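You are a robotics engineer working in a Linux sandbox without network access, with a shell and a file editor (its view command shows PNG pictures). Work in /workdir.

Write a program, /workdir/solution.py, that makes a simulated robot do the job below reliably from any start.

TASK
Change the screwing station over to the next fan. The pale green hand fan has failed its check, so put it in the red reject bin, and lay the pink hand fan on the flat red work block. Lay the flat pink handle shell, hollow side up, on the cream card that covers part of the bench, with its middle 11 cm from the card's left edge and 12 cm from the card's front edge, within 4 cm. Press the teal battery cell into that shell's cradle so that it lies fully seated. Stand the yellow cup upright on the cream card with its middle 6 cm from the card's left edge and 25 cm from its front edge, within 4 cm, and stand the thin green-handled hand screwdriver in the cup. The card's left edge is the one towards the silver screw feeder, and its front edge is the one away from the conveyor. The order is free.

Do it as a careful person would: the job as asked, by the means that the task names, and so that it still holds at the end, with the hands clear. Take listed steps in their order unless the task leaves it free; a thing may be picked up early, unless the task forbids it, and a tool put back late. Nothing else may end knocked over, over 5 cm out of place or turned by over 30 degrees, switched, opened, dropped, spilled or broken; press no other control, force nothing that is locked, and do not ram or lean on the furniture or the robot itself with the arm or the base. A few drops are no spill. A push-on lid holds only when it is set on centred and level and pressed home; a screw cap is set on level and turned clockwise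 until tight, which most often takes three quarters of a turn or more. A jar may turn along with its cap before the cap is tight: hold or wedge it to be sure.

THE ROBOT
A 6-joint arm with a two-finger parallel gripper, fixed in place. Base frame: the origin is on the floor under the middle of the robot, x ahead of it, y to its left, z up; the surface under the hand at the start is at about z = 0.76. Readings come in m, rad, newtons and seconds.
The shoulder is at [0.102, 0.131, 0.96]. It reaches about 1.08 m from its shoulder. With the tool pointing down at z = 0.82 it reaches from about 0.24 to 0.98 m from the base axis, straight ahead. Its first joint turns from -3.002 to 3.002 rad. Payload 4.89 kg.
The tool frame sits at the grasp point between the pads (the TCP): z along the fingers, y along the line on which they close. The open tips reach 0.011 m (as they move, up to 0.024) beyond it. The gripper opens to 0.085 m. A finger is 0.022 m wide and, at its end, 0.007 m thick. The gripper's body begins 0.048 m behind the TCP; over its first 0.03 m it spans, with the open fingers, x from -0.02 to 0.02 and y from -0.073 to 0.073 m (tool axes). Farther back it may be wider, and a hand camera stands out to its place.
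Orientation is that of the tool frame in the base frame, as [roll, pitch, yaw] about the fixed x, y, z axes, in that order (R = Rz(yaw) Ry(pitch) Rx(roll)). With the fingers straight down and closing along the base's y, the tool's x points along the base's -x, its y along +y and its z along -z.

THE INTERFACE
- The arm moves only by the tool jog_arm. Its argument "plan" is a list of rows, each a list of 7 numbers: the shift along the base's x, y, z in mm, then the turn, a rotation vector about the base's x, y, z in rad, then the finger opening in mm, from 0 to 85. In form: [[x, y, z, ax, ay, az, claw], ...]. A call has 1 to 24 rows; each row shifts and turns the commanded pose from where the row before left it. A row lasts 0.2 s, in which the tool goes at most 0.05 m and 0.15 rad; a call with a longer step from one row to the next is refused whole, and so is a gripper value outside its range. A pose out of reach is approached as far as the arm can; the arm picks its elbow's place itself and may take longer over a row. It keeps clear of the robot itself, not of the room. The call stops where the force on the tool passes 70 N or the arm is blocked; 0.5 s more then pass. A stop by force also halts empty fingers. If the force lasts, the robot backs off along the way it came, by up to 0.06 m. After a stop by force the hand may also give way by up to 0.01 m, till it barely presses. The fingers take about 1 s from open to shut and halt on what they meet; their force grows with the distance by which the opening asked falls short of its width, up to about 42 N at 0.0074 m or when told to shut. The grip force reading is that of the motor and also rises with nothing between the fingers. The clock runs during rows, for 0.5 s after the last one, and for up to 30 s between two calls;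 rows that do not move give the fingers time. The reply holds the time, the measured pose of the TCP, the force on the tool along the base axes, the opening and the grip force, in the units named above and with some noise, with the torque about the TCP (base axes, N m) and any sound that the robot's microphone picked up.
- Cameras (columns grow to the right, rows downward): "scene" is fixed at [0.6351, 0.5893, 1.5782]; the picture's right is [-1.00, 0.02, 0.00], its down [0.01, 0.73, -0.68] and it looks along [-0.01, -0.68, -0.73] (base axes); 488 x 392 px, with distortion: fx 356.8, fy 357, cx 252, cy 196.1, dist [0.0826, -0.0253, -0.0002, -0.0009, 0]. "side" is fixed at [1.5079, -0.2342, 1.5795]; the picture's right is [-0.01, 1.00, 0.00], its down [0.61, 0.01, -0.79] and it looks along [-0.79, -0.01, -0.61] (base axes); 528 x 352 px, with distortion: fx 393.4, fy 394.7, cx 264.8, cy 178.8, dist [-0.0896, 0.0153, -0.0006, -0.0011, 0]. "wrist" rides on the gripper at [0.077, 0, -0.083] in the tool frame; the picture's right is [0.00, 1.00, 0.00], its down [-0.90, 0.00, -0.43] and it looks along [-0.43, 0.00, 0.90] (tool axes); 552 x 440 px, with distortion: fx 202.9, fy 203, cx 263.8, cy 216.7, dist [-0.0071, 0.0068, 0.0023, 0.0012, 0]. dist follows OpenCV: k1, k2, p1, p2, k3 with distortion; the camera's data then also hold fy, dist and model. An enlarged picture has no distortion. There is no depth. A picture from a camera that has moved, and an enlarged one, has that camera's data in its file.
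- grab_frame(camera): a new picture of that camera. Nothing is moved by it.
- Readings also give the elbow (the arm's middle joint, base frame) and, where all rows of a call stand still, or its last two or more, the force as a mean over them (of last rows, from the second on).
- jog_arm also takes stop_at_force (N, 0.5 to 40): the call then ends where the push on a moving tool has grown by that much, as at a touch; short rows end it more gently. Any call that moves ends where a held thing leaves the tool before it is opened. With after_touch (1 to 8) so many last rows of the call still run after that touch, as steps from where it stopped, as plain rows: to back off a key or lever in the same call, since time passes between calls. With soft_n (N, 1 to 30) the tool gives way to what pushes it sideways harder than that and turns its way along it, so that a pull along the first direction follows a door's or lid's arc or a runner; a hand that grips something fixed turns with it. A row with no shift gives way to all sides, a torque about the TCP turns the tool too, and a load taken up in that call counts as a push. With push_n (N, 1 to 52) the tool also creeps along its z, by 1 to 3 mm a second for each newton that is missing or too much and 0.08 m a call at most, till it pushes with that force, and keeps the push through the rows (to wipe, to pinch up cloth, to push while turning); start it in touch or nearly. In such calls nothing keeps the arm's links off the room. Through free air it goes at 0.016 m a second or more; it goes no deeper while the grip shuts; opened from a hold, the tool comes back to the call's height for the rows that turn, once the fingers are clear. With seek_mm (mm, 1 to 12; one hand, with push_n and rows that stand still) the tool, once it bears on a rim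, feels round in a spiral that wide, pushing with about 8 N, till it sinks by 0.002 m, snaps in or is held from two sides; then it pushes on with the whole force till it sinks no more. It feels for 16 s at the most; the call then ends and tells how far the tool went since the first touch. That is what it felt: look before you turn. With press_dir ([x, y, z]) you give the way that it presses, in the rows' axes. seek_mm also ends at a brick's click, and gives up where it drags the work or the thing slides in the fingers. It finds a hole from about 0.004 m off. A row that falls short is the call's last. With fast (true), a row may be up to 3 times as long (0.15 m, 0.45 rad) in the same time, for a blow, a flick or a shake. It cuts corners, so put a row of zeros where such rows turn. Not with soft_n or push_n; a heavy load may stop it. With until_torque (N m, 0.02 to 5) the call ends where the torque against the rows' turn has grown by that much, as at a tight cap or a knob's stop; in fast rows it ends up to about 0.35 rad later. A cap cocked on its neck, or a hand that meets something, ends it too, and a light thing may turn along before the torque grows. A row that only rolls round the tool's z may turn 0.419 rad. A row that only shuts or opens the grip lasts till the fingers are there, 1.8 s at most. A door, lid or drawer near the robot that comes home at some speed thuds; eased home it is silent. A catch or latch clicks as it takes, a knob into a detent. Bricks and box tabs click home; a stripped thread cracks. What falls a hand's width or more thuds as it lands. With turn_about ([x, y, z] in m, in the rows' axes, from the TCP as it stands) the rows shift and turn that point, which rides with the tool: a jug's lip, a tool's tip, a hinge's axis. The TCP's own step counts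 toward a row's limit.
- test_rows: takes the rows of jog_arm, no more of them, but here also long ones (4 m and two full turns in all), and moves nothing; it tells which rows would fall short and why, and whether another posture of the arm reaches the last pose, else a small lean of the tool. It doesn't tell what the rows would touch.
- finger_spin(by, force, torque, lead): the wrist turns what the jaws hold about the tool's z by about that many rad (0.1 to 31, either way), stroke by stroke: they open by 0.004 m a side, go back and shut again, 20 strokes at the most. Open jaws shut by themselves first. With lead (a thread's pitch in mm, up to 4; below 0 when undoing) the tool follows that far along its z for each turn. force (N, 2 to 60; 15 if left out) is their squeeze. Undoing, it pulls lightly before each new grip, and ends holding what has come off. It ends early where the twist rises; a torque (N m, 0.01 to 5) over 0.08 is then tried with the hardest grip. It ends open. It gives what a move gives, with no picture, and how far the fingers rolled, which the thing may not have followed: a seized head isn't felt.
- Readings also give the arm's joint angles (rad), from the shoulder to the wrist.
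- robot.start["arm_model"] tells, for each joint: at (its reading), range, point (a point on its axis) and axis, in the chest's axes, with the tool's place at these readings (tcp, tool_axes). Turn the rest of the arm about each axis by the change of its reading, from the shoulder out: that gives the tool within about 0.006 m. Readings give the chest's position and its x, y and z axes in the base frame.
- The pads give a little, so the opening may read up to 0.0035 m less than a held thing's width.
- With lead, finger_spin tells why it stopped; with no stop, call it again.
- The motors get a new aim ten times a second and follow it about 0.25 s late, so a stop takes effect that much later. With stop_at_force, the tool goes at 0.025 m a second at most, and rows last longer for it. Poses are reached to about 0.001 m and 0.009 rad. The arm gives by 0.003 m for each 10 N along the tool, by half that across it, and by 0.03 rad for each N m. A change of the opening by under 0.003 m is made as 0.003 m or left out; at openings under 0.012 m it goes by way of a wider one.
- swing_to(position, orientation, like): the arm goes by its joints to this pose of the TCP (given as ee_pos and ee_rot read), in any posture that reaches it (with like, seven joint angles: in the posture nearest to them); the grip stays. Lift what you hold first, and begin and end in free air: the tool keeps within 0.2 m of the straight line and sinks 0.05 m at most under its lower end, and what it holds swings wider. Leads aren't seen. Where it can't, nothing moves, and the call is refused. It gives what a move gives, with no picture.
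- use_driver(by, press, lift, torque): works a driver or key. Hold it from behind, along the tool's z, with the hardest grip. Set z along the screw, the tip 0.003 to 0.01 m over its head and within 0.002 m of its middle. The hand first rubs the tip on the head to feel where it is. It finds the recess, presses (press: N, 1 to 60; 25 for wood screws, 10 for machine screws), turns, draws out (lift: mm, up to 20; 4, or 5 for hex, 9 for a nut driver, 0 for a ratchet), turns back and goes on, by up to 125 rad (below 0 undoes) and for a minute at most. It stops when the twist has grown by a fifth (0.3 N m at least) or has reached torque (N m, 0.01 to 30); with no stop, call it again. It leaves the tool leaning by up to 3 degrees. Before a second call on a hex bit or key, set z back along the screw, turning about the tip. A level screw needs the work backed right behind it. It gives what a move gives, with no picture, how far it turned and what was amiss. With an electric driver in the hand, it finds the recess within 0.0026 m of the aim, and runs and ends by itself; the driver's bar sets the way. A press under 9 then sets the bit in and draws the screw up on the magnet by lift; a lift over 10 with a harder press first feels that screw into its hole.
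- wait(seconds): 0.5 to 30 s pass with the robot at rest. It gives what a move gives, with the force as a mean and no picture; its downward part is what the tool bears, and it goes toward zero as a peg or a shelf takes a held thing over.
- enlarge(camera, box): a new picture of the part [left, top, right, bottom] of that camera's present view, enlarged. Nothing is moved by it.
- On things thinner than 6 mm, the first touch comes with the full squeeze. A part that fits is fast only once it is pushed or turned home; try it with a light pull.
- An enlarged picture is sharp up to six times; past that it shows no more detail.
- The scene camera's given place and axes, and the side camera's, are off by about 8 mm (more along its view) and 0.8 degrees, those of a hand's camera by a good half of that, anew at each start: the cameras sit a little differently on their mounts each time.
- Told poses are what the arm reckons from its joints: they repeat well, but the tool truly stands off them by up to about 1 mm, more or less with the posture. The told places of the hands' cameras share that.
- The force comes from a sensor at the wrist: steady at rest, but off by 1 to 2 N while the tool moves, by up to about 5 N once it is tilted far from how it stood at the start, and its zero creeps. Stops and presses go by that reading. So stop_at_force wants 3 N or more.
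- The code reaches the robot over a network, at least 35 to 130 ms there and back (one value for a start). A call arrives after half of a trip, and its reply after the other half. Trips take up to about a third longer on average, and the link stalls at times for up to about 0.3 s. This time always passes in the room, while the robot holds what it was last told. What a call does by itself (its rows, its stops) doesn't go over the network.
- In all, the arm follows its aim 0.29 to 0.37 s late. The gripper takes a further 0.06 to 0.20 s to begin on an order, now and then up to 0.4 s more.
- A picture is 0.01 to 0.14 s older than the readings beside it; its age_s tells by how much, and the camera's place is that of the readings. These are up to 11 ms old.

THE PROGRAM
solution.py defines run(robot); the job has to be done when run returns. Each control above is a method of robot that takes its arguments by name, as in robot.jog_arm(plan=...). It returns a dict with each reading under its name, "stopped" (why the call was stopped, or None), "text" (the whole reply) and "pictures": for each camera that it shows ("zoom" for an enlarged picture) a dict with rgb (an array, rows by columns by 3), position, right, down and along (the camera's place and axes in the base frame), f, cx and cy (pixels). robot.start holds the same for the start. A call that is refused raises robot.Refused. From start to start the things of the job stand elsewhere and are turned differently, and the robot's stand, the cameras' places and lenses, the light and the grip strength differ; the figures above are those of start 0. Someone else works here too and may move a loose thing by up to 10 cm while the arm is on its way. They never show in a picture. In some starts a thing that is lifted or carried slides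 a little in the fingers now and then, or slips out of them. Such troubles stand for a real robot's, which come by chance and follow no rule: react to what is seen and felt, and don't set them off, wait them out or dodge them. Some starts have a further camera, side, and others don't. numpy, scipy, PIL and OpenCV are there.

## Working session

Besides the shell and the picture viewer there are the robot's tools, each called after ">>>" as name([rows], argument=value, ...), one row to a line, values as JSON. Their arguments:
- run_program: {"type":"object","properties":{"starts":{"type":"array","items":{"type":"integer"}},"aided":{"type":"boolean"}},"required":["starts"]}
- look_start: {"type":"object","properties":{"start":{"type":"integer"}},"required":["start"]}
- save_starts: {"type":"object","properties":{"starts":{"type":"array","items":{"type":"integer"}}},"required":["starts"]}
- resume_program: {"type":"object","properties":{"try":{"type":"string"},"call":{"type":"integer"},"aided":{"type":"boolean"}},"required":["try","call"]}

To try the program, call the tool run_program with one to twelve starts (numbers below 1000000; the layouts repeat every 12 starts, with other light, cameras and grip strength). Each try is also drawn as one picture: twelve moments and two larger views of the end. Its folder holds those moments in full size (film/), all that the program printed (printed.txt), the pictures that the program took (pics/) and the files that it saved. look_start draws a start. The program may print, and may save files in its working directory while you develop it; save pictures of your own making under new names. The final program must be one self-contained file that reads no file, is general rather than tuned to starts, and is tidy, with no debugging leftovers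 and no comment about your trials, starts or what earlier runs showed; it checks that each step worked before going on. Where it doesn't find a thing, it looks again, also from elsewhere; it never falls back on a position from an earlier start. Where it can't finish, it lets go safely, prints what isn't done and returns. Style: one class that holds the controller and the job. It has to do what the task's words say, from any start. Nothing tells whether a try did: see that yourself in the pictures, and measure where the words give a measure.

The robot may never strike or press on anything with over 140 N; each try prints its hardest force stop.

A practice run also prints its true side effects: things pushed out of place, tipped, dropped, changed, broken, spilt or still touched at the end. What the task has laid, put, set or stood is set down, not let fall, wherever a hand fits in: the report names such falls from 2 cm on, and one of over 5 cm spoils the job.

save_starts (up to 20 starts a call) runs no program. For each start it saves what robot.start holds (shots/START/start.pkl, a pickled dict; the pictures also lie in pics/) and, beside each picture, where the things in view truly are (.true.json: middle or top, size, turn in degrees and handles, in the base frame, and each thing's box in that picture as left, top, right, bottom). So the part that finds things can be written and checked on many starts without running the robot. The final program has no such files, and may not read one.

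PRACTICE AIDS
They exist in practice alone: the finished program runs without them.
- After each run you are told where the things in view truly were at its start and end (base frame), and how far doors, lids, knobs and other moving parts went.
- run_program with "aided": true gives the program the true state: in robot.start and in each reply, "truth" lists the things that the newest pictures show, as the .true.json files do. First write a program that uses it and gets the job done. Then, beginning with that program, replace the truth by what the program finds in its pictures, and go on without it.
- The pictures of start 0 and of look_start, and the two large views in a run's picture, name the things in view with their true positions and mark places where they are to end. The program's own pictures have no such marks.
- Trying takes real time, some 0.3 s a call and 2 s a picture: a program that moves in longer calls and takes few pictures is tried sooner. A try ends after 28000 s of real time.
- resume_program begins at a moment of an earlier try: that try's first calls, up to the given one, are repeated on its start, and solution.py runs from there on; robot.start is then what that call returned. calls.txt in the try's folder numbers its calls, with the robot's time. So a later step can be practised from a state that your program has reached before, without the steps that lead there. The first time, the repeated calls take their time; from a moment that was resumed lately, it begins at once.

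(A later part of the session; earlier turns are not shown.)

>>> run_program(starts=[90,91,92,93,94,95,96,97,98,99,100,101])

```text
start 90: the program ran to its end; ended at 357 s after 184 calls; force stops 0; side effects: none; picture: runs/022_start90/film.png
truly, at the start (base frame, m): finished hand fan middle [0.847, -0.214, 0.81], turned -135.0 degrees; reject bin top [1.017, 0.202, 0.764], turned 127.0 degrees; screwless hand fan middle [0.685, -0.485, 0.784], turned -57.0 degrees; red work block top [0.848, -0.212, 0.79], turned -135.0 degrees; handle shell middle [0.319, -0.327, 0.766], turned 82.0 degrees; cream card cover top [0.615, -0.587, 0.76], turned -135.0 degrees; battery cell middle [0.601, -0.194, 0.769], turned 43.0 degrees; handle shell top [0.317, -0.342, 0.762], turned 82.0 degrees; screw cup middle [0.67, -0.057, 0.81], turned -71.0 degrees; small screwdriver middle [0.68, -0.242, 0.764], turned -136.0 degrees; screw cup top [0.67, -0.057, 0.764], turned -71.0 degrees; electric screwdriver middle [0.542, -0.397, 0.779], turned -130.0 degrees; start lever middle [0.563, -0.417, 0.779], turned to -0.0 degrees (shut 0.0, open 6.0); driver bit middle [0.631, -0.292, 0.777], turned to -0.0 degrees (shut 0.0, open 360.0)
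truly, at the end (base frame, m): finished hand fan middle [1.013, 0.2, 0.788], turned 37.0 degrees; reject bin top [1.018, 0.203, 0.764], turned 127.0 degrees; screwless hand fan middle [0.844, -0.192, 0.813], turned -43.0 degrees; red work block top [0.85, -0.21, 0.79], turned -136.0 degrees; handle shell middle [0.638, -0.461, 0.766], turned 105.0 degrees; cream card cover top [0.615, -0.587, 0.76], turned -135.0 degrees; battery cell middle [0.642, -0.478, 0.771], turned 15.0 degrees; handle shell top [0.642, -0.476, 0.762], turned 105.0 degrees; screw cup middle [0.764, -0.52, 0.81], turned -111.0 degrees; small screwdriver middle [0.784, -0.523, 0.835], turned 113.0 degrees; screw cup top [0.764, -0.52, 0.764], turned -111.0 degrees; feeder switch middle [0.987, -0.467, 0.915], turned to 12.0 degrees (shut -12.0, open 12.0); start lever middle [0.563, -0.417, 0.779], turned to -0.0 degrees (shut 0.0, open 6.0); electric screwdriver middle [0.542, -0.397, 0.779], turned -130.0 degrees; rail brush middle [0.98, -0.4, 0.884], turned to -0.0 degrees (shut -30.0, open 30.0); screw feeder middle [0.965, -0.385, 0.836], turned -135.0 degrees
truly, parts that move: start lever turns from 0 (shut) to 6 (open) degrees: -0 at the start, -0 to -0 on the way, -0 at the end; driver bit turns from 0 (shut) to 360 (open) degrees: -0 at the start, -0 to -0 on the way, -0 at the end; fan head turns from 0 (shut) to 80 (open) degrees: 40 at the start, 0 to 40.1 on the way, 40.1 at the end; fan impeller turns from 0 (shut) to 360 (open) degrees: -0 at the start, -0 to 0.7 on the way, 0.7 at the end; feeder switch turns from -12 (shut) to 12 (open) degrees: 12 at the start, 12 to 12 on the way, 12 at the end; rail brush turns from -30 (shut) to 30 (open) degrees: -0 at the start, -0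 to -0 on the way, -0 at the end; feeder drum turns from 0 (shut) to 360 (open) degrees: -0 at the start, -0 to -0 on the way, -0 at the end; fan button slides from 0 (shut) to 1 (open) mm: -0 at the start, -0 to -0 on the way, -0 at the end

start 91: the program ran to its end; ended at 399 s after 215 calls; force stops 0; side effects: shell was dropped, not set down; handle shell was let fall 7 cm into its place; picture: runs/022_start91/film.png
truly, at the start (base frame, m): finished hand fan middle [0.812, -0.178, 0.81], turned -135.0 degrees; reject bin top [0.922, 0.176, 0.764], turned 84.0 degrees; screwless hand fan middle [0.65, -0.449, 0.784], turned -57.0 degrees; red work block top [0.813, -0.177, 0.79], turned -135.0 degrees; handle shell middle [0.366, -0.383, 0.766], turned 36.0 degrees; cream card cover top [0.58, -0.551, 0.76], turned -135.0 degrees; battery cell middle [0.565, -0.159, 0.769], turned 43.0 degrees; handle shell top [0.354, -0.392, 0.762], turned 36.0 degrees; screw cup middle [0.636, -0.004, 0.81], turned -89.0 degrees; small screwdriver middle [0.645, -0.207, 0.764], turned -136.0 degrees; screw cup top [0.636, -0.004, 0.764], turned -89.0 degrees; electric screwdriver middle [0.506, -0.362, 0.779], turned -130.0 degrees; start lever middle [0.528, -0.382, 0.779], turned to -0.0 degrees (shut 0.0, open 6.0); driver bit middle [0.596, -0.257, 0.777], turned to -0.0 degrees (shut 0.0, open 360.0)
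truly, at the end (base frame, m): finished hand fan middle [0.949, 0.173, 0.787], turned 174.0 degrees; reject bin top [0.922, 0.176, 0.764], turned 84.0 degrees; screwless hand fan middle [0.806, -0.158, 0.813], turned -42.0 degrees; red work block top [0.813, -0.177, 0.79], turned -135.0 degrees; handle shell middle [0.611, -0.425, 0.766], turned 76.0 degrees; cream card cover top [0.58, -0.551, 0.76], turned -135.0 degrees; battery cell middle [0.607, -0.442, 0.771], turned 166.0 degrees; handle shell top [0.607, -0.44, 0.762], turned 76.0 degrees; screw cup middle [0.735, -0.48, 0.81], turned -124.0 degrees; small screwdriver middle [0.755, -0.483, 0.835], turned 91.0 degrees; screw cup top [0.735, -0.48, 0.764], turned -124.0 degrees; feeder switch middle [0.952, -0.432, 0.915], turned to 12.0 degrees (shut -12.0, open 12.0); rail brush middle [0.945, -0.365, 0.884], turned to -0.0 degrees (shut -30.0, open 30.0); start lever middle [0.528, -0.382, 0.779], turned to -0.0 degrees (shut 0.0, open 6.0); electric screwdriver middle [0.506, -0.362, 0.779], turned -130.0 degrees; feeder drum middle [0.98, -0.4, 0.846], turned to -0.0 degrees (shut 0.0, open 360.0)
truly, parts that move: start lever turns from 0 (shut) to 6 (open) degrees: -0 at the start, -0 to -0 on the way, -0 at the end; driver bit turns from 0 (shut) to 360 (open) degrees: -0 at the start, -0 to -0 on the way, -0 at the end; fan head turns from 0 (shut) to 80 (open) degrees: 40 at the start, 40 to 40 on the way, 40 at the end; rail brush turns from -30 (shut) to 30 (open) degrees: -0 at the start, -0 to -0 on the way, -0 at the end; fan head turns from 0 (shut) to 80 (open) degrees: 0 at the start, 0 to 0 on the way, 0 at the end; feeder switch turns from -12 (shut) to 12 (open) degrees: 12 at the start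, 12 to 12 on the way, 12 at the end; fan head turns from 0 (shut) to 80 (open) degrees: 40 at the start, 0 to 44.2 on the way, 44.2 at the end; power switch turns from -28 (shut) to 28 (open) degrees: 28 at the start, 28 to 28 on the way, 28 at the end
 62  120.5 TROUBLE the pink fan slipped out of the fingers
 96  185.5 TROUBLE the shell slipped out of the fingers
111  212.0 TROUBLE the shell slipped out of the fingers
127  235.8 TROUBLE the battery slipped out of the fingers

start 92: the program ran to its end; ended at 336 s after 169 calls; force stops 0; side effects: none; picture: runs/022_start92/film.png
truly, at the start (base frame, m): finished hand fan middle [0.812, -0.178, 0.81], turned -135.0 degrees; reject bin top [0.892, 0.271, 0.764], turned -11.0 degrees; screwless hand fan middle [0.65, -0.449, 0.784], turned -57.0 degrees; red work block top [0.813, -0.177, 0.79], turned -135.0 degrees; handle shell middle [0.474, -0.176, 0.766], turned 103.0 degrees; cream card cover top [0.58, -0.551, 0.76], turned -135.0 degrees; battery cell middle [0.565, -0.159, 0.769], turned 43.0 degrees; handle shell top [0.477, -0.191, 0.762], turned 103.0 degrees; screw cup middle [0.679, -0.03, 0.81], turned 156.0 degrees; small screwdriver middle [0.645, -0.207, 0.764], turned -136.0 degrees; screw cup top [0.679, -0.03, 0.764], turned 156.0 degrees; driver bit middle [0.596, -0.257, 0.777], turned to -0.0 degrees (shut 0.0, open 360.0); electric screwdriver middle [0.506, -0.362, 0.779], turned -130.0 degrees; fan head middle [0.749, -0.24, 0.81], turned to 0.0 degrees (shut 0.0, open 80.0); start lever middle [0.528, -0.382, 0.779], turned to -0.0 degrees (shut 0.0, open 6.0); trim strip middle [0.819, -0.171, 0.829], turned -135.0 degrees
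truly, at the end (base frame, m): finished hand fan middle [0.899, 0.298, 0.787], turned -100.0 degrees; reject bin top [0.892, 0.271, 0.764], turned -11.0 degrees; screwless hand fan middle [0.806, -0.158, 0.813], turned -42.0 degrees; red work block top [0.813, -0.177, 0.79], turned -135.0 degrees; handle shell middle [0.604, -0.424, 0.766], turned 105.0 degrees; cream card cover top [0.58, -0.551, 0.76], turned -135.0 degrees; battery cell middle [0.608, -0.439, 0.771], turned 16.0 degrees; handle shell top [0.608, -0.439, 0.762], turned 105.0 degrees; screw cup middle [0.726, -0.48, 0.81], turned 113.0 degrees; small screwdriver middle [0.741, -0.492, 0.834], turned 46.0 degrees; screw cup top [0.726, -0.48, 0.764], turned 113.0 degrees; start lever middle [0.528, -0.382, 0.779], turned to -0.0 degrees (shut 0.0, open 6.0); rail brush middle [0.945, -0.365, 0.884], turned to -0.0 degrees (shut -30.0, open 30.0); electric screwdriver middle [0.506, -0.362, 0.779], turned -130.0 degrees; screw feeder middle [0.93, -0.35, 0.836], turned -135.0 degrees; driver bit middle [0.596, -0.257, 0.777], turned to -0.0 degrees (shut 0.0, open 360.0)
truly, parts that move: driver bit turns from 0 (shut) to 360 (open) degrees: -0 at the start, -0 to -0 on the way, -0 at the end; fan head turns from 0 (shut) to 80 (open) degrees: 0 at the start, 0 to 40.2 on the way, 40.2 at the end; start lever turns from 0 (shut) to 6 (open) degrees: -0 at the start, -0 to -0 on the way, -0 at the end; fan head turns from 0 (shut) to 80 (open) degrees: 40 at the start, 40 to 40 on the way, 40 at the end; fan head turns from 0 (shut) to 80 (open) degrees: 0 at the start, 0 to 0 on the way, 0 at the end; fan impeller turns from 0 (shut) to 360 (open) degrees: -0 at the start, -1.4 to -0 on the way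, -1.4 at the end; rail brush turns from -30 (shut) to 30 (open) degrees: -0 at the start, -0 to -0 on the way, -0 at the end; feeder switch turns from -12 (shut) to 12 (open) degrees: 12 at the start, 12 to 12 on the way, 12 at the end

start 93: the program ran to its end; ended at 374 s after 196 calls; force stops 0; side effects: none; picture: runs/022_start93/film.png
truly, at the start (base frame, m): finished hand fan middle [0.811, -0.178, 0.81], turned -135.0 degrees; reject bin top [0.967, 0.177, 0.764], turned 70.0 degrees; screwless hand fan middle [0.65, -0.449, 0.784], turned -57.0 degrees; red work block top [0.813, -0.177, 0.79], turned -135.0 degrees; handle shell middle [0.442, -0.095, 0.766], turned 140.0 degrees; cream card cover top [0.58, -0.552, 0.76], turned -135.0 degrees; battery cell middle [0.565, -0.159, 0.769], turned 43.0 degrees; handle shell top [0.454, -0.105, 0.762], turned 140.0 degrees; screw cup middle [0.71, -0.048, 0.81], turned -60.0 degrees; small screwdriver middle [0.645, -0.207, 0.764], turned -137.0 degrees
truly, at the end (base frame, m): finished hand fan middle [0.939, 0.187, 0.787], turned -20.0 degrees; reject bin top [0.967, 0.177, 0.764], turned 70.0 degrees; screwless hand fan middle [0.805, -0.16, 0.813], turned -42.0 degrees; red work block top [0.813, -0.177, 0.79], turned -135.0 degrees; handle shell middle [0.599, -0.425, 0.766], turned 135.0 degrees; cream card cover top [0.58, -0.552, 0.76], turned -135.0 degrees; battery cell middle [0.611, -0.437, 0.771], turned 45.0 degrees; handle shell top [0.61, -0.436, 0.762], turned 135.0 degrees; screw cup middle [0.728, -0.483, 0.81], turned -100.0 degrees; small screwdriver middle [0.744, -0.492, 0.834], turned 63.0 degrees; screw cup top [0.728, -0.483, 0.764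], turned -100.0 degrees; feeder switch middle [0.952, -0.432, 0.915], turned to 12.0 degrees (shut -12.0, open 12.0); start lever middle [0.528, -0.382, 0.779], turned to -0.0 degrees (shut 0.0, open 6.0); rail brush middle [0.944, -0.365, 0.884], turned to -0.0 degrees (shut -30.0, open 30.0); electric screwdriver middle [0.506, -0.362, 0.779], turned -130.0 degrees; feeder drum middle [0.98, -0.401, 0.846], turned to -0.0 degrees (shut 0.0, open 360.0)
truly, parts that move: fan impeller turns from 0 (shut) to 360 (open) degrees: -0 at the start, -1.2 to -0 on the way, -1.2 at the end; fan head turns from 0 (shut) to 80 (open) degrees: 40 at the start, 0 to 40.3 on the way, 40.3 at the end; start lever turns from 0 (shut) to 6 (open) degrees: -0 at the start, -0 to -0 on the way, -0 at the end; feeder switch turns from -12 (shut) to 12 (open) degrees: 12 at the start, 12 to 12 on the way, 12 at the end; power switch turns from -28 (shut) to 28 (open) degrees: 28 at the start, 28 to 28 on the way, 28 at the end; fan head turns from 0 (shut) to 80 (open) degrees: 40 at the start, 40 to 40 on the way, 40 at the end; driver bit turns from 0 (shut) to 360 (open) degrees: -0 at the start, -0 to -0 on the way, -0 at the end; fan head turns from 0 (shut) to 80 (open) degrees: 0 at the start, 0 to 0 on the way, 0 at the end

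start 94: the program ran to its end; ended at 331 s after 174 calls; force stops 0; side effects: none; picture: runs/022_start94/film.png
truly, at the start (base frame, m): finished hand fan middle [0.847, -0.284, 0.81], turned -135.0 degrees; reject bin top [1.015, 0.074, 0.764], turned -78.0 degrees; screwless hand fan middle [0.685, -0.555, 0.784], turned -57.0 degrees; red work block top [0.849, -0.283, 0.79], turned -135.0 degrees; handle shell middle [0.542, -0.318, 0.766], turned 73.0 degrees; cream card cover top [0.615, -0.657, 0.76], turned -135.0 degrees; battery cell middle [0.601, -0.265, 0.769], turned 43.0 degrees; handle shell top [0.538, -0.333, 0.762], turned 73.0 degrees; screw cup middle [0.711, -0.127, 0.81], turned 56.0 degrees; small screwdriver middle [0.68, -0.313, 0.764], turned -136.0 degrees; screw cup top [0.711, -0.127, 0.764], turned 56.0 degrees; driver bit middle [0.631, -0.363, 0.777], turned to -0.0 degrees (shut 0.0, open 360.0); electric screwdriver middle [0.542, -0.468, 0.779], turned -130.0 degrees
truly, at the end (base frame, m): finished hand fan middle [0.992, 0.068, 0.787], turned 12.0 degrees; reject bin top [1.015, 0.074, 0.764], turned -78.0 degrees; screwless hand fan middle [0.841, -0.264, 0.813], turned -42.0 degrees; red work block top [0.849, -0.283, 0.79], turned -135.0 degrees; handle shell middle [0.642, -0.532, 0.766], turned 75.0 degrees; cream card cover top [0.615, -0.657, 0.76], turned -135.0 degrees; battery cell middle [0.639, -0.546, 0.771], turned -15.0 degrees; handle shell top [0.638, -0.546, 0.762], turned 75.0 degrees; screw cup middle [0.765, -0.587, 0.81], turned 41.0 degrees; small screwdriver middle [0.784, -0.592, 0.834], turned 68.0 degrees; screw cup top [0.765, -0.587, 0.764], turned 41.0 degrees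; start lever middle [0.563, -0.488, 0.779], turned to -0.0 degrees (shut 0.0, open 6.0); feeder switch middle [0.988, -0.538, 0.915], turned to 12.0 degrees (shut -12.0, open 12.0); electric screwdriver middle [0.542, -0.468, 0.779], turned -130.0 degrees; rail brush middle [0.98, -0.471, 0.884], turned to -0.0 degrees (shut -30.0, open 30.0); driver bit middle [0.631, -0.363, 0.777], turned to -0.0 degrees (shut 0.0, open 360.0)
truly, parts that move: driver bit turns from 0 (shut) to 360 (open) degrees: -0 at the start, -0 to -0 on the way, -0 at the end; fan head turns from 0 (shut) to 80 (open) degrees: 40 at the start, 0 to 40.1 on the way, 40.1 at the end; start lever turns from 0 (shut) to 6 (open) degrees: -0 at the start, -0 to -0 on the way, -0 at the end; fan head turns from 0 (shut) to 80 (open) degrees: 40 at the start, 40 to 40 on the way, 40 at the end; fan head turns from 0 (shut) to 80 (open) degrees: 0 at the start, 0 to 0 on the way, 0 at the end; fan impeller turns from 0 (shut) to 360 (open) degrees: -0 at the start, -1.3 to -0 on the way, -1.3 at the end; rail brush turns from -30 (shut) to 30 (open) degrees: -0 at the start, -0 to -0 on the way, -0 at the end; feeder drum turns from 0 (shut) to 360 (open) degrees: -0 at the start, -0 to -0 on the way, -0 at the end

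start 95: the program ran to its end; ended at 368 s after 185 calls; force stops 0; side effects: none; picture: runs/022_start95/film.png
truly, at the start (base frame, m): finished hand fan middle [0.882, -0.178, 0.81], turned -135.0 degrees; reject bin top [1.001, 0.152, 0.764], turned 137.0 degrees; screwless hand fan middle [0.721, -0.449, 0.784], turned -57.0 degrees; red work block top [0.884, -0.177, 0.79], turned -135.0 degrees; handle shell middle [0.551, -0.061, 0.766], turned 94.0 degrees; cream card cover top [0.651, -0.551, 0.76], turned -135.0 degrees; battery cell middle [0.636, -0.159, 0.769], turned 43.0 degrees; handle shell top [0.552, -0.076, 0.762], turned 94.0 degrees; screw cup middle [0.745, -0.035, 0.81], turned -1.0 degrees; small screwdriver middle [0.716, -0.207, 0.764], turned -136.0 degrees; screw cup top [0.745, -0.035, 0.764], turned -1.0 degrees
truly, at the end (base frame, m): finished hand fan middle [0.982, 0.131, 0.787], turned 47.0 degrees; reject bin top [1.001, 0.152, 0.764], turned 137.0 degrees; screwless hand fan middle [0.876, -0.157, 0.813], turned -42.0 degrees; red work block top [0.884, -0.177, 0.79], turned -135.0 degrees; handle shell middle [0.672, -0.42, 0.766], turned 75.0 degrees; cream card cover top [0.651, -0.551, 0.76], turned -135.0 degrees; battery cell middle [0.668, -0.435, 0.771], turned -15.0 degrees; handle shell top [0.668, -0.435, 0.762], turned 75.0 degrees; screw cup middle [0.799, -0.475, 0.81], turned -20.0 degrees; small screwdriver middle [0.818, -0.479, 0.834], turned 82.0 degrees; screw cup top [0.799, -0.475, 0.764], turned -20.0 degrees; start lever middle [0.599, -0.382, 0.779], turned to -0.0 degrees (shut 0.0, open 6.0); rail brush middle [1.015, -0.365, 0.884], turned to -0.0 degrees (shut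 -30.0, open 30.0); electric screwdriver middle [0.577, -0.362, 0.779], turned -130.0 degrees; screw feeder middle [1.0, -0.35, 0.836], turned -135.0 degrees; driver bit middle [0.666, -0.257, 0.777], turned to -0.0 degrees (shut 0.0, open 360.0)
truly, parts that move: driver bit turns from 0 (shut) to 360 (open) degrees: -0 at the start, -0 to -0 on the way, -0 at the end; fan head turns from 0 (shut) to 80 (open) degrees: 0 at the start, 0 to 40.1 on the way, 40.1 at the end; start lever turns from 0 (shut) to 6 (open) degrees: -0 at the start, -0 to -0 on the way, -0 at the end; fan impeller turns from 0 (shut) to 360 (open) degrees: 0 at the start, -1.3 to 0 on the way, -1.3 at the end; direction switch slides from 0 (shut) to 8 (open) mm: -0 at the start, -0 to -0 on the way, -0 at the end; power switch turns from -28 (shut) to 28 (open) degrees: 28 at the start, 28 to 28 on the way, 28 at the end; feeder switch turns from -12 (shut) to 12 (open) degrees: 12 at the start, 12 to 12 on the way, 12 at the end; rail brush turns from -30 (shut) to 30 (open) degrees: -0 at the start, -0 to -0 on the way, -0 at the end

start 96: the program ran to its end; ended at 364 s after 185 calls; force stops 0; side effects: none; picture: runs/022_start96/film.png
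truly, at the start (base frame, m): finished hand fan middle [0.847, -0.214, 0.81], turned -135.0 degrees; reject bin top [0.786, 0.142, 0.764], turned 58.0 degrees; screwless hand fan middle [0.685, -0.485, 0.784], turned -57.0 degrees; red work block top [0.848, -0.212, 0.79], turned -135.0 degrees; handle shell middle [0.528, -0.206, 0.766], turned -42.0 degrees; cream card cover top [0.615, -0.587, 0.76], turned -135.0 degrees; battery cell middle [0.601, -0.194, 0.769], turned 43.0 degrees; handle shell top [0.517, -0.196, 0.762], turned -42.0 degrees; screw cup middle [0.678, -0.032, 0.81], turned 28.0 degrees; small screwdriver middle [0.68, -0.242, 0.764], turned -136.0 degrees; screw cup top [0.678, -0.032, 0.764], turned 28.0 degrees; electric screwdriver middle [0.542, -0.397, 0.779], turned -130.0 degrees; start lever middle [0.563, -0.417, 0.779], turned to -0.0 degrees (shut 0.0, open 6.0); driver bit middle [0.631, -0.292, 0.777], turned to -0.0 degrees (shut 0.0, open 360.0); fan head middle [0.784, -0.276, 0.81], turned to 0.0 degrees (shut 0.0, open 80.0); fan head middle [0.706, -0.565, 0.789], turned to 40.0 degrees (shut 0.0, open 80.0)
truly, at the end (base frame, m): finished hand fan middle [0.816, 0.122, 0.787], turned 148.0 degrees; reject bin top [0.786, 0.142, 0.764], turned 58.0 degrees; screwless hand fan middle [0.84, -0.195, 0.813], turned -42.0 degrees; red work block top [0.849, -0.212, 0.79], turned -135.0 degrees; handle shell middle [0.634, -0.46, 0.766], turned -45.0 degrees; cream card cover top [0.615, -0.587, 0.76], turned -135.0 degrees; battery cell middle [0.624, -0.451, 0.771], turned 45.0 degrees; handle shell top [0.623, -0.449, 0.762], turned -45.0 degrees; screw cup middle [0.763, -0.515, 0.81], turned -17.0 degrees; small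 screwdriver middle [0.777, -0.529, 0.834], turned 29.0 degrees; screw cup top [0.763, -0.515, 0.764], turned -17.0 degrees; feeder switch middle [0.987, -0.467, 0.915], turned to 12.0 degrees (shut -12.0, open 12.0); start lever middle [0.563, -0.417, 0.779], turned to -0.0 degrees (shut 0.0, open 6.0); electric screwdriver middle [0.542, -0.397, 0.779], turned -130.0 degrees; rail brush middle [0.98, -0.4, 0.884], turned to -0.0 degrees (shut -30.0, open 30.0); screw feeder middle [0.965, -0.385, 0.836], turned -135.0 degrees
truly, parts that move: start lever turns from 0 (shut) to 6 (open) degrees: -0 at the start, -0 to -0 on the way, -0 at the end; driver bit turns from 0 (shut) to 360 (open) degrees: -0 at the start, -0 to -0 on the way, -0 at the end; fan head turns from 0 (shut) to 80 (open) degrees: 0 at the start, 0 to 0 on the way, 0 at the end; fan head turns from 0 (shut) to 80 (open) degrees: 40 at the start, 40 to 40 on the way, 40 at the end; fan head turns from 0 (shut) to 80 (open) degrees: 40 at the start, 0 to 40.1 on the way, 40.1 at the end; power switch turns from -28 (shut) to 28 (open) degrees: 28 at the start, 28 to 28 on the way, 28 at the end; fan impeller turns from 0 (shut) to 360 (open) degrees: -0 at the start, -1.2 to -0 on the way, -0 at the end; feeder switch turns from -12 (shut) to 12 (open) degrees: 12 at the start, 12 to 12 on the way, 12 at the end

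start 97: the program ran to its end; ended at 373 s after 190 calls; force stops 0; side effects: none; picture: runs/022_start97/film.png
truly, at the start (base frame, m): finished hand fan middle [0.847, -0.214, 0.81], turned -135.0 degrees; reject bin top [0.947, 0.106, 0.764], turned -26.0 degrees; screwless hand fan middle [0.685, -0.485, 0.784], turned -57.0 degrees; red work block top [0.848, -0.212, 0.79], turned -135.0 degrees; handle shell middle [0.451, -0.104, 0.766], turned 44.0 degrees; cream card cover top [0.615, -0.587, 0.76], turned -135.0 degrees; battery cell middle [0.601, -0.194, 0.769], turned 43.0 degrees; handle shell top [0.44, -0.114, 0.762], turned 44.0 degrees; screw cup middle [0.699, -0.043, 0.81], turned -68.0 degrees; small screwdriver middle [0.68, -0.242, 0.764], turned -136.0 degrees; screw cup top [0.699, -0.043, 0.764], turned -68.0 degrees; electric screwdriver middle [0.542, -0.397, 0.779], turned -130.0 degrees; start lever middle [0.563, -0.417, 0.779], turned to -0.0 degrees (shut 0.0, open 6.0)
truly, at the end (base frame, m): finished hand fan middle [0.959, 0.131, 0.787], turned -115.0 degrees; reject bin top [0.947, 0.106, 0.764], turned -26.0 degrees; screwless hand fan middle [0.841, -0.193, 0.813], turned -42.0 degrees; red work block top [0.849, -0.212, 0.79], turned -135.0 degrees; handle shell middle [0.637, -0.457, 0.766], turned 15.0 degrees; cream card cover top [0.615, -0.587, 0.76], turned -135.0 degrees; battery cell middle [0.625, -0.461, 0.771], turned 105.0 degrees; handle shell top [0.623, -0.461, 0.762], turned 15.0 degrees; screw cup middle [0.765, -0.515, 0.81], turned -111.0 degrees; small screwdriver middle [0.784, -0.517, 0.834], turned 110.0 degrees; screw cup top [0.765, -0.515, 0.764], turned -111.0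 degrees; feeder switch middle [0.987, -0.467, 0.915], turned to 12.0 degrees (shut -12.0, open 12.0); start lever middle [0.563, -0.417, 0.779], turned to -0.0 degrees (shut 0.0, open 6.0); rail brush middle [0.98, -0.4, 0.884], turned to -0.0 degrees (shut -30.0, open 30.0); electric screwdriver middle [0.542, -0.397, 0.779], turned -130.0 degrees; screw feeder middle [0.965, -0.385, 0.836], turned -135.0 degrees
truly, parts that move: start lever turns from 0 (shut) to 6 (open) degrees: -0 at the start, -0 to -0 on the way, -0 at the end; fan head turns from 0 (shut) to 80 (open) degrees: 40 at the start, 0 to 40.3 on the way, 40.3 at the end; power switch turns from -28 (shut) to 28 (open) degrees: 28 at the start, 28 to 28 on the way, 28 at the end; fan head turns from 0 (shut) to 80 (open) degrees: 40 at the start, 40 to 40 on the way, 40 at the end; driver bit turns from 0 (shut) to 360 (open) degrees: -0 at the start, -0 to -0 on the way, -0 at the end; fan head turns from 0 (shut) to 80 (open) degrees: 0 at the start, 0 to 0 on the way, 0 at the end; fan impeller turns from 0 (shut) to 360 (open) degrees: -0 at the start, -1.3 to -0 on the way, -0.1 at the end; feeder switch turns from -12 (shut) to 12 (open) degrees: 12 at the start, 12 to 12 on the way, 12 at the end
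 83  169.2 TROUBLE the shell slipped out of the fingers

start 98: the program ran to its end; ended at 368 s after 189 calls; force stops 0; side effects: none; picture: runs/022_start98/film.png
truly, at the start (base frame, m): finished hand fan middle [0.882, -0.249, 0.81], turned -135.0 degrees; reject bin top [1.008, 0.243, 0.764], turned -127.0 degrees; screwless hand fan middle [0.721, -0.52, 0.784], turned -57.0 degrees; red work block top [0.884, -0.247, 0.79], turned -135.0 degrees; handle shell middle [0.452, -0.406, 0.766], turned 172.0 degrees; cream card cover top [0.651, -0.622, 0.76], turned -135.0 degrees; battery cell middle [0.636, -0.23, 0.769], turned 43.0 degrees; handle shell top [0.467, -0.409, 0.762], turned 172.0 degrees; screw cup middle [0.733, -0.12, 0.81], turned 70.0 degrees; small screwdriver middle [0.716, -0.278, 0.764], turned -136.0 degrees; screw cup top [0.733, -0.12, 0.764], turned 70.0 degrees; driver bit middle [0.666, -0.328, 0.777], turned to -0.0 degrees (shut 0.0, open 360.0); fan impeller middle [0.814, -0.307, 0.81], turned to 0.0 degrees (shut 0.0, open 360.0); trim strip middle [0.889, -0.242, 0.829], turned -135.0 degrees
truly, at the end (base frame, m): finished hand fan middle [0.995, 0.283, 0.788], turned -56.0 degrees; reject bin top [1.008, 0.243, 0.764], turned -127.0 degrees; screwless hand fan middle [0.877, -0.228, 0.813], turned -42.0 degrees; red work block top [0.884, -0.247, 0.79], turned -135.0 degrees; handle shell middle [0.678, -0.494, 0.766], turned -165.0 degrees; cream card cover top [0.651, -0.622, 0.76], turned -135.0 degrees; battery cell middle [0.693, -0.49, 0.771], turned 105.0 degrees; handle shell top [0.693, -0.49, 0.762], turned -165.0 degrees; screw cup middle [0.803, -0.549, 0.81], turned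 52.0 degrees; small screwdriver middle [0.823, -0.549, 0.834], turned 90.0 degrees; screw cup top [0.803, -0.549, 0.764], turned 52.0 degrees; start lever middle [0.599, -0.452, 0.779], turned to -0.0 degrees (shut 0.0, open 6.0); feeder switch middle [1.023, -0.502, 0.915], turned to 12.0 degrees (shut -12.0, open 12.0); electric screwdriver middle [0.577, -0.433, 0.779], turned -130.0 degrees; rail brush middle [1.015, -0.436, 0.884], turned to -0.0 degrees (shut -30.0, open 30.0); driver bit middle [0.666, -0.328, 0.777], turned to -0.0 degrees (shut 0.0, open 360.0)
truly, parts that move: driver bit turns from 0 (shut) to 360 (open) degrees: -0 at the start, -0 to -0 on the way, -0 at the end; fan impeller turns from 0 (shut) to 360 (open) degrees: 0 at the start, -2.1 to 0 on the way, -0.3 at the end; fan head turns from 0 (shut) to 80 (open) degrees: 40 at the start, 0 to 40 on the way, 40 at the end; start lever turns from 0 (shut) to 6 (open) degrees: -0 at the start, -0 to -0 on the way, -0 at the end; direction switch slides from 0 (shut) to 8 (open) mm: -0 at the start, -0 to -0 on the way, -0 at the end; rail brush turns from -30 (shut) to 30 (open) degrees: -0 at the start, -0 to -0 on the way, -0 at the end; feeder switch turns from -12 (shut) to 12 (open) degrees: 12 at the start, 12 to 12 on the way, 12 at the end; feeder drum turns from 0 (shut) to 360 (open) degrees: -0 at the start, -0 to -0 on the way, -0 at the end

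start 99: the program ran to its end; ended at 361 s after 184 calls; force stops 0; side effects: none; picture: runs/022_start99/film.png
truly, at the start (base frame, m): finished hand fan middle [0.811, -0.178, 0.81], turned -135.0 degrees; screwless hand fan middle [0.65, -0.449, 0.784], turned -57.0 degrees; red work block top [0.813, -0.177, 0.79], turned -135.0 degrees; handle shell middle [0.473, -0.234, 0.766], turned -87.0 degrees; cream card cover top [0.58, -0.552, 0.76], turned -135.0 degrees; battery cell middle [0.565, -0.159, 0.769], turned 43.0 degrees; handle shell top [0.472, -0.219, 0.762], turned -87.0 degrees; screw cup middle [0.678, -0.06, 0.81], turned 114.0 degrees; small screwdriver middle [0.645, -0.207, 0.764], turned -137.0 degrees; screw cup top [0.678, -0.06, 0.764], turned 114.0 degrees
truly, at the end (base frame, m): finished hand fan middle [0.866, 0.253, 0.787], turned -74.0 degrees; screwless hand fan middle [0.805, -0.159, 0.813], turned -42.0 degrees; red work block top [0.813, -0.177, 0.79], turned -135.0 degrees; handle shell middle [0.603, -0.423, 0.766], turned -76.0 degrees; cream card cover top [0.58, -0.552, 0.76], turned -135.0 degrees; battery cell middle [0.6, -0.412, 0.771], turned 14.0 degrees; handle shell top [0.599, -0.409, 0.762], turned -76.0 degrees; screw cup middle [0.73, -0.481, 0.81], turned 75.0 degrees; small screwdriver middle [0.748, -0.484, 0.834], turned 83.0 degrees; screw cup top [0.73, -0.481, 0.764], turned 75.0 degrees; feeder switch middle [0.952, -0.432, 0.915], turned to 12.0 degrees (shut -12.0, open 12.0); start lever middle [0.528, -0.382, 0.779], turned to -0.0 degrees (shut 0.0, open 6.0); rail brush middle [0.944, -0.365, 0.884], turned to -0.0 degrees (shut -30.0, open 30.0); electric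 screwdriver middle [0.506, -0.362, 0.779], turned -130.0 degrees; screw feeder middle [0.93, -0.35, 0.836], turned -135.0 degrees; feeder cord middle [0.983, -0.469, 0.786]
truly, parts that move: fan head turns from 0 (shut) to 80 (open) degrees: 40 at the start, 0 to 40.1 on the way, 40.1 at the end; start lever turns from 0 (shut) to 6 (open) degrees: -0 at the start, -0 to -0 on the way, -0 at the end; direction switch slides from 0 (shut) to 8 (open) mm: -0 at the start, -0 to -0 on the way, -0 at the end; belt switch turns from -28 (shut) to 28 (open) degrees: -28 at the start, -28 to -28 on the way, -28 at the end; fan head turns from 0 (shut) to 80 (open) degrees: 40 at the start, 40 to 40 on the way, 40 at the end; fan head turns from 0 (shut) to 80 (open) degrees: 0 at the start, 0 to 0 on the way, 0 at the end; fan impeller turns from 0 (shut) to 360 (open) degrees: -0 at the start, -1.4 to -0 on the way, -1.4 at the end; feeder switch turns from -12 (shut) to 12 (open) degrees: 12 at the start, 12 to 12 on the way, 12 at the end

start 100: the program ran to its end; ended at 334 s after 174 calls; force stops 0; side effects: none; picture: runs/022_start100/film.png
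truly, at the start (base frame, m): finished hand fan middle [0.847, -0.214, 0.81], turned -135.0 degrees; reject bin top [0.885, 0.148, 0.764], turned 76.0 degrees; screwless hand fan middle [0.685, -0.485, 0.784], turned -57.0 degrees; red work block top [0.848, -0.212, 0.79], turned -135.0 degrees; handle shell middle [0.423, -0.219, 0.766], turned -107.0 degrees; cream card cover top [0.615, -0.587, 0.76], turned -135.0 degrees; battery cell middle [0.601, -0.194, 0.769], turned 43.0 degrees; handle shell top [0.428, -0.205, 0.762], turned -107.0 degrees; screw cup middle [0.722, -0.1, 0.81], turned 40.0 degrees; small screwdriver middle [0.68, -0.242, 0.764], turned -136.0 degrees; screw cup top [0.722, -0.1, 0.764], turned 40.0 degrees; electric screwdriver middle [0.542, -0.397, 0.779], turned -130.0 degrees; start lever middle [0.563, -0.417, 0.779], turned to -0.0 degrees (shut 0.0, open 6.0)
truly, at the end (base frame, m): finished hand fan middle [0.919, 0.141, 0.787], turned 166.0 degrees; reject bin top [0.885, 0.148, 0.764], turned 76.0 degrees; screwless hand fan middle [0.843, -0.192, 0.813], turned -42.0 degrees; red work block top [0.849, -0.212, 0.79], turned -135.0 degrees; handle shell middle [0.641, -0.458, 0.766], turned -105.0 degrees; cream card cover top [0.615, -0.587, 0.76], turned -135.0 degrees; battery cell middle [0.645, -0.444, 0.771], turned -15.0 degrees; handle shell top [0.645, -0.443, 0.762], turned -105.0 degrees; screw cup middle [0.768, -0.515, 0.81], turned -2.0 degrees; small screwdriver middle [0.787, -0.515, 0.834], turned 55.0 degrees; screw cup top [0.768, -0.515, 0.764], turned -2.0 degrees; feeder switch middle [0.987, -0.467, 0.915], turned to 12.0 degrees (shut -12.0, open 12.0); start lever middle [0.563, -0.417, 0.779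], turned to -0.0 degrees (shut 0.0, open 6.0); rail brush middle [0.98, -0.4, 0.884], turned to -0.0 degrees (shut -30.0, open 30.0); electric screwdriver middle [0.542, -0.397, 0.779], turned -130.0 degrees; screw feeder middle [0.965, -0.385, 0.836], turned -135.0 degrees
truly, parts that move: start lever turns from 0 (shut) to 6 (open) degrees: -0 at the start, -0 to -0 on the way, -0 at the end; fan head turns from 0 (shut) to 80 (open) degrees: 40 at the start, 0 to 40.1 on the way, 40.1 at the end; power switch turns from -28 (shut) to 28 (open) degrees: 28 at the start, 28 to 28 on the way, 28 at the end; fan head turns from 0 (shut) to 80 (open) degrees: 40 at the start, 40 to 40 on the way, 40 at the end; fan head turns from 0 (shut) to 80 (open) degrees: 0 at the start, 0 to 0 on the way, 0 at the end; feeder switch turns from -12 (shut) to 12 (open) degrees: 12 at the start, 12 to 12 on the way, 12 at the end; rail brush turns from -30 (shut) to 30 (open) degrees: -0 at the start, -0 to -0 on the way, -0 at the end; feeder drum turns from 0 (shut) to 360 (open) degrees: -0 at the start, -0 to -0 on the way, -0 at the end

start 101: the program ran to its end; ended at 374 s after 178 calls; force stops 0; side effects: none; picture: runs/022_start101/film.png
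truly, at the start (base frame, m): finished hand fan middle [0.847, -0.214, 0.81], turned -135.0 degrees; reject bin top [0.97, 0.249, 0.764], turned 59.0 degrees; screwless hand fan middle [0.685, -0.485, 0.784], turned -57.0 degrees; red work block top [0.848, -0.212, 0.79], turned -135.0 degrees; handle shell middle [0.357, -0.242, 0.766], turned 180.0 degrees; cream card cover top [0.615, -0.587, 0.76], turned -135.0 degrees; battery cell middle [0.601, -0.194, 0.769], turned 43.0 degrees; handle shell top [0.372, -0.242, 0.762], turned 180.0 degrees; screw cup middle [0.729, -0.088, 0.81], turned 82.0 degrees; small screwdriver middle [0.68, -0.242, 0.764], turned -136.0 degrees; screw cup top [0.729, -0.088, 0.764], turned 82.0 degrees; driver bit middle [0.631, -0.292, 0.777], turned to -0.0 degrees (shut 0.0, open 360.0); fan head middle [0.784, -0.276, 0.81], turned to 0.0 degrees (shut 0.0, open 80.0); trim strip middle [0.854, -0.206, 0.829], turned -135.0 degrees
truly, at the end (base frame, m): finished hand fan middle [0.947, 0.264, 0.787], turned -32.0 degrees; reject bin top [0.97, 0.249, 0.764], turned 59.0 degrees; screwless hand fan middle [0.841, -0.195, 0.813], turned -42.0 degrees; red work block top [0.848, -0.212, 0.79], turned -135.0 degrees; handle shell middle [0.637, -0.457, 0.766], turned -165.0 degrees; cream card cover top [0.615, -0.587, 0.76], turned -135.0 degrees; battery cell middle [0.654, -0.452, 0.771], turned 105.0 degrees; handle shell top [0.652, -0.453, 0.762], turned -165.0 degrees; screw cup middle [0.764, -0.514, 0.81], turned 43.0 degrees; small screwdriver middle [0.779, -0.526, 0.834], turned 44.0 degrees; screw cup top [0.764, -0.514, 0.764], turned 43.0 degrees; feeder switch middle [0.987, -0.467, 0.915], turned to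 12.0 degrees (shut -12.0, open 12.0); start lever middle [0.563, -0.417, 0.779], turned to -0.0 degrees (shut 0.0, open 6.0); electric screwdriver middle [0.542, -0.397, 0.779], turned -130.0 degrees; rail brush middle [0.98, -0.4, 0.884], turned to -0.0 degrees (shut -30.0, open 30.0); screw feeder middle [0.965, -0.385, 0.836], turned -135.0 degrees
truly, parts that move: driver bit turns from 0 (shut) to 360 (open) degrees: -0 at the start, -0 to -0 on the way, -0 at the end; fan head turns from 0 (shut) to 80 (open) degrees: 0 at the start, 0 to 40 on the way, 40 at the end; start lever turns from 0 (shut) to 6 (open) degrees: -0 at the start, -0 to -0 on the way, -0 at the end; direction switch slides from 0 (shut) to 8 (open) mm: -0 at the start, -0 to -0 on the way, -0 at the end; fan head turns from 0 (shut) to 80 (open) degrees: 40 at the start, 40 to 40 on the way, 40 at the end; fan head turns from 0 (shut) to 80 (open) degrees: 0 at the start, 0 to 0 on the way, 0 at the end; fan impeller turns from 0 (shut) to 360 (open) degrees: -0 at the start, -1.3 to -0 on the way, -1.3 at the end; feeder switch turns from -12 (shut) to 12 (open) degrees: 12 at the start, 12 to 12 on the way, 12 at the end
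```

```bash
cd /workdir && cat n.sh; ./n.sh 022.91 84 135 'see ' | cut -c1-200
```

```text
#!/bin/sh
# n.sh run.start from to [exclude-regex]
awk -v a=$2 -v b=$3 '$1>=a && $1<=b' runs/$(echo $1 | sed 's/\./_start/')/notes.txt | grep -vE "${4:-  see |plan}" | sed -E 's/ +/ /g; s/stopped in row ([0-9]+).*/STOP\1/; s/.stop_at_force.: //' | cut -c1-170
 84 161.9 SEE pink fan True (0.8103 -0.1602 0.7904 y-42.3 p-0 t0) 0.86 d13.8
 84 161.9 is_done pink fan True
 84 161.9 locate shell
 85 166.8 jog 18 [0.3754, -0.3884, 0.9179] F [0.0, 0.1, -0.2] g 85.0 0.0852 0.0 
 86 166.8 SEE shell True (0.3679 -0.3849 0.7604 y36.3 p-0 t0) 0.97 d8.3
 87 166.8 is_done shell False
 87 166.8 pick shell
 87 166.8 plan shell grip (0.3679 -0.3849 0.7848 y36.3 p-0 t180) 2.4 put (0.6096 -0.4251 0.7848 y75.0 p-0 t180) thing (0.6096 -0.4251 0.7604 y75.0 p-0 t0) 0.4s
 88 171.9 jog 17 [0.3676, -0.3849, 0.8548] F [0.2, 0.4, 0.2] g 85.0 0.0852 0.0 
 89 171.9 SEE shell True (0.3662 -0.3844 0.7604 y37.0 p-0 t0) 0.98 d1.7
 89 171.9 plan shell grip (0.3662 -0.3844 0.7848 y37.0 p-0 t180) 1.6 put (0.6096 -0.4251 0.7848 y75.0 p-0 t180) thing (0.6096 -0.4251 0.7604 y75.0 p-0 t0) 0.4s
 90 174.8 jog 4 [0.3661, -0.3842, 0.8351] F [0.0, 0.2, 0.4] g 54.0 0.054 0.0 
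 91 175.8 jog 1 [0.3661, -0.3842, 0.8352] F [0.2, 0.2, 0.4] g 54.0 0.054 0.0 
 92 175.8 still shell True
 93 178.8 jog 7 {4.5} [0.3662, -0.3846, 0.7844] F [0.2, 0.3, 0.0] g 54.0 0.054 0.0 
 94 180.8 jog 1 [0.3661, -0.3846, 0.7862] F [-0.1, 0.8, 5.5] g 34.0 0.0388 21.2 
 95 182.5 jog 5 [0.3661, -0.3843, 0.8243] F [0.3, 0.1, -0.3] g 34.0 0.0388 21.5 
 95 182.5 put
 95 182.5 plan shell grip (0.3661 -0.3843 0.8243 y37.0 p-0 t180) 1.6 put (0.6096 -0.4251 0.7848 y75.0 p-0 t180) thing (0.6096 -0.4251 0.7604 y75.0 p-0 t0) 0.0s
 96 185.5 jog 15 [0.5729, -0.4187, 0.8478] F [0.3, 0.1, 0.4] g 34.0 0.0332 0.0 STOP12
 96 185.5 TROUBLE the shell slipped out of the fingers
 97 187.2 jog 5 [0.5727, -0.4184, 0.8879] F [0.0, 0.6, -0.3] g 34.0 0.0332 0.1 
 97 187.2 locate shell
 98 190.7 jog 14 [0.5727, -0.4184, 1.0405] F [0.2, 0.3, -0.1] g 85.0 0.0848 0.1 
100 193.3 jog 7 [0.5689, -0.42, 0.9182] F [0.3, 0.0, -0.1] g 85.0 0.0848 0.0 
101 193.3 SEE shell True (0.5681 -0.4187 0.7604 y49.9 p-0 t0) 0.98 d1.2
102 193.3 is_done shell False
102 193.3 pick shell
102 193.3 plan shell grip (0.5681 -0.4187 0.7848 y49.9 p-0 t180) 3.1 put (0.6096 -0.4251 0.7848 y45.0 p-0 t180) thing (0.6096 -0.4251 0.7604 y45.0 p-0 t0) 0.4s
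103 198.4 jog 17 [0.5681, -0.4184, 0.8547] F [0.2, 0.2, 0.4] g 85.0 0.0848 0.0 
104 198.4 SEE shell True (0.5662 -0.4187 0.7604 y50.5 p-0 t0) 0.98 d1.8
104 198.4 plan shell grip (0.5662 -0.4187 0.7848 y50.5 p-0 t180) 3.8 put (0.6096 -0.4251 0.7848 y75.0 p-0 t180) thing (0.6096 -0.4251 0.7604 y75.0 p-0 t0) 0.5s
105 201.6 jog 4 [0.5662, -0.4186, 0.8447] F [-0.1, 0.3, 0.6] g 54.0 0.054 0.0 
106 202.5 jog 1 [0.5662, -0.4186, 0.845] F [0.0, 0.1, 0.6] g 54.0 0.054 0.0 
107 202.5 still shell True
108 205.8 jog 7 {4.5} [0.5667, -0.4187, 0.7849] F [-0.2, 0.4, 0.3] g 54.0 0.054 0.1 
109 207.9 jog 1 [0.5666, -0.4187, 0.7852] F [0.0, 0.3, 0.5] g 34.0 0.04 26.1 
110 209.8 jog 6 [0.5664, -0.4183, 0.8448] F [0.0, 0.1, 0.0] g 34.0 0.04 26.3 
110 209.8 put
110 209.8 plan shell grip (0.5664 -0.4183 0.8448 y50.4 p-0 t180) 3.8 put (0.6096 -0.4251 0.7848 y75.0 p-0 t180) thing (0.6096 -0.4251 0.7604 y75.0 p-0 t0) 0.0s
111 212.0 jog 7 [0.6092, -0.4254, 0.8148] F [-0.2, 0.0, 0.6] g 34.0 0.0332 0.0 STOP7
111 212.0 TROUBLE the shell slipped out of the fingers
112 213.7 jog 5 [0.6089, -0.4254, 0.8544] F [0.2, 0.0, 0.2] g 34.0 0.0332 0.1 
112 213.7 locate shell
113 216.9 jog 13 [0.6088, -0.4258, 1.0409] F [-0.1, 0.2, 0.0] g 85.0 0.0852 0.0 
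115 219.5 jog 7 [0.6131, -0.4273, 0.9184] F [0.1, -0.1, 0.3] g 85.0 0.0852 0.2 
116 219.5 SEE shell True (0.6114 -0.4265 0.7604 y75.5 p-0 t0) 0.97 d1.8
117 219.5 is_done shell True
117 219.5 locate battery
118 223.2 jog 12 [0.5653, -0.1597, 0.924] F [-0.2, 0.2, 0.4] g 85.0 0.0852 0.1 
119 223.2 SEE battery True (0.5677 -0.1602 0.7604 y133.8 p-0 t0) 0.95 d2.2
119 223.2 is_done battery False
119 223.2 pick battery
119 223.2 plan battery grip (0.5636 -0.1559 0.7884 y133.8 p-0 t180) 3.0 put (0.6091 -0.4352 0.7904 y75.5 p-0 t180) thing (0.6076 -0.4410 0.7624 y75.5 p-0 t0) 0.0s
120 226.0 jog 6 [0.5634, -0.1558, 0.8586] F [-0.1, 0.1, 0.3] g 85.0 0.0852 0.0 
121 226.0 SEE battery True (0.5666 -0.1598 0.7604 y133.9 p-0 t0) 0.96 d1.2
121 226.0 plan battery grip (0.5624 -0.1555 0.7884 y133.9 p-0 t180) 2.8 put (0.6091 -0.4352 0.7904 y75.5 p-0 t180) thing (0.6076 -0.4410 0.7624 y75.5 p-0 t0) 0.0s
122 229.3 jog 5 [0.5628, -0.1558, 0.8188] F [-0.1, -0.3, 0.6] g 32.0 0.032 0.2 
123 230.2 jog 1 [0.5628, -0.1558, 0.819] F [0.0, -0.2, 0.6] g 32.0 0.032 0.0 
124 230.2 still battery True
125 232.4 jog 7 {4.5} [0.5624, -0.1552, 0.7879] F [0.0, -0.1, 0.5] g 32.0 0.032 0.0 
126 233.8 jog 1 [0.5624, -0.1552, 0.7879] F [0.1, 0.1, 0.7] g 8.0 0.0176 38.1 
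127 235.8 jog 5 [0.5619, -0.1551, 0.8286] F [-0.4, 0.2, -0.2] g 8.0 0.008 0.0 STOP5
127 235.8 TROUBLE the battery slipped out of the fingers
128 237.4 jog 5 [0.5617, -0.155, 0.8689] F [-0.2, 0.1, -0.1] g 8.0 0.008 0.0 
128 237.4 locate battery
129 239.9 jog 9 [0.5623, -0.1553, 1.0406] F [0.1, 0.2, -0.2] g 85.0 0.0848 0.1 
131 242.4 jog 7 [0.5736, -0.1542, 0.9234] F [-0.2, 0.1, -0.1] g 85.0 0.0848 0.0 
132 242.4 SEE battery True (0.5723 -0.1537 0.7604 y136.4 p-0 t0) 0.97 d1.8
132 242.4 is_done battery False
132 242.4 pick battery
132 242.4 plan battery grip (0.5723 -0.1537 0.7884 y136.4 p-0 t180) 2.9 put (0.6076 -0.4410 0.7904 y75.5 p-0 t180) thing (0.6076 -0.4410 0.7624 y75.5 p-0 t0) 0.0s
133 244.9 jog 6 [0.5723, -0.1535, 0.8589] F [-0.1, -0.1, 0.4] g 85.0 0.0848 0.0 
134 244.9 SEE battery True (0.5709 -0.1533 0.7604 y136.6 p-0 t0) 0.95 d1.5
134 244.9 plan battery grip (0.5709 -0.1533 0.7884 y136.6 p-0 t180) 1.5 put (0.6076 -0.4410 0.7904 y75.5 p-0 t180) thing (0.6076 -0.4410 0.7624 y75.5 p-0 t0) 0.0s
135 248.0 jog 5 [0.5714, -0.1535, 0.8179] F [0.1, 0.1, -0.2] g 32.0 0.0316 0.1 
```

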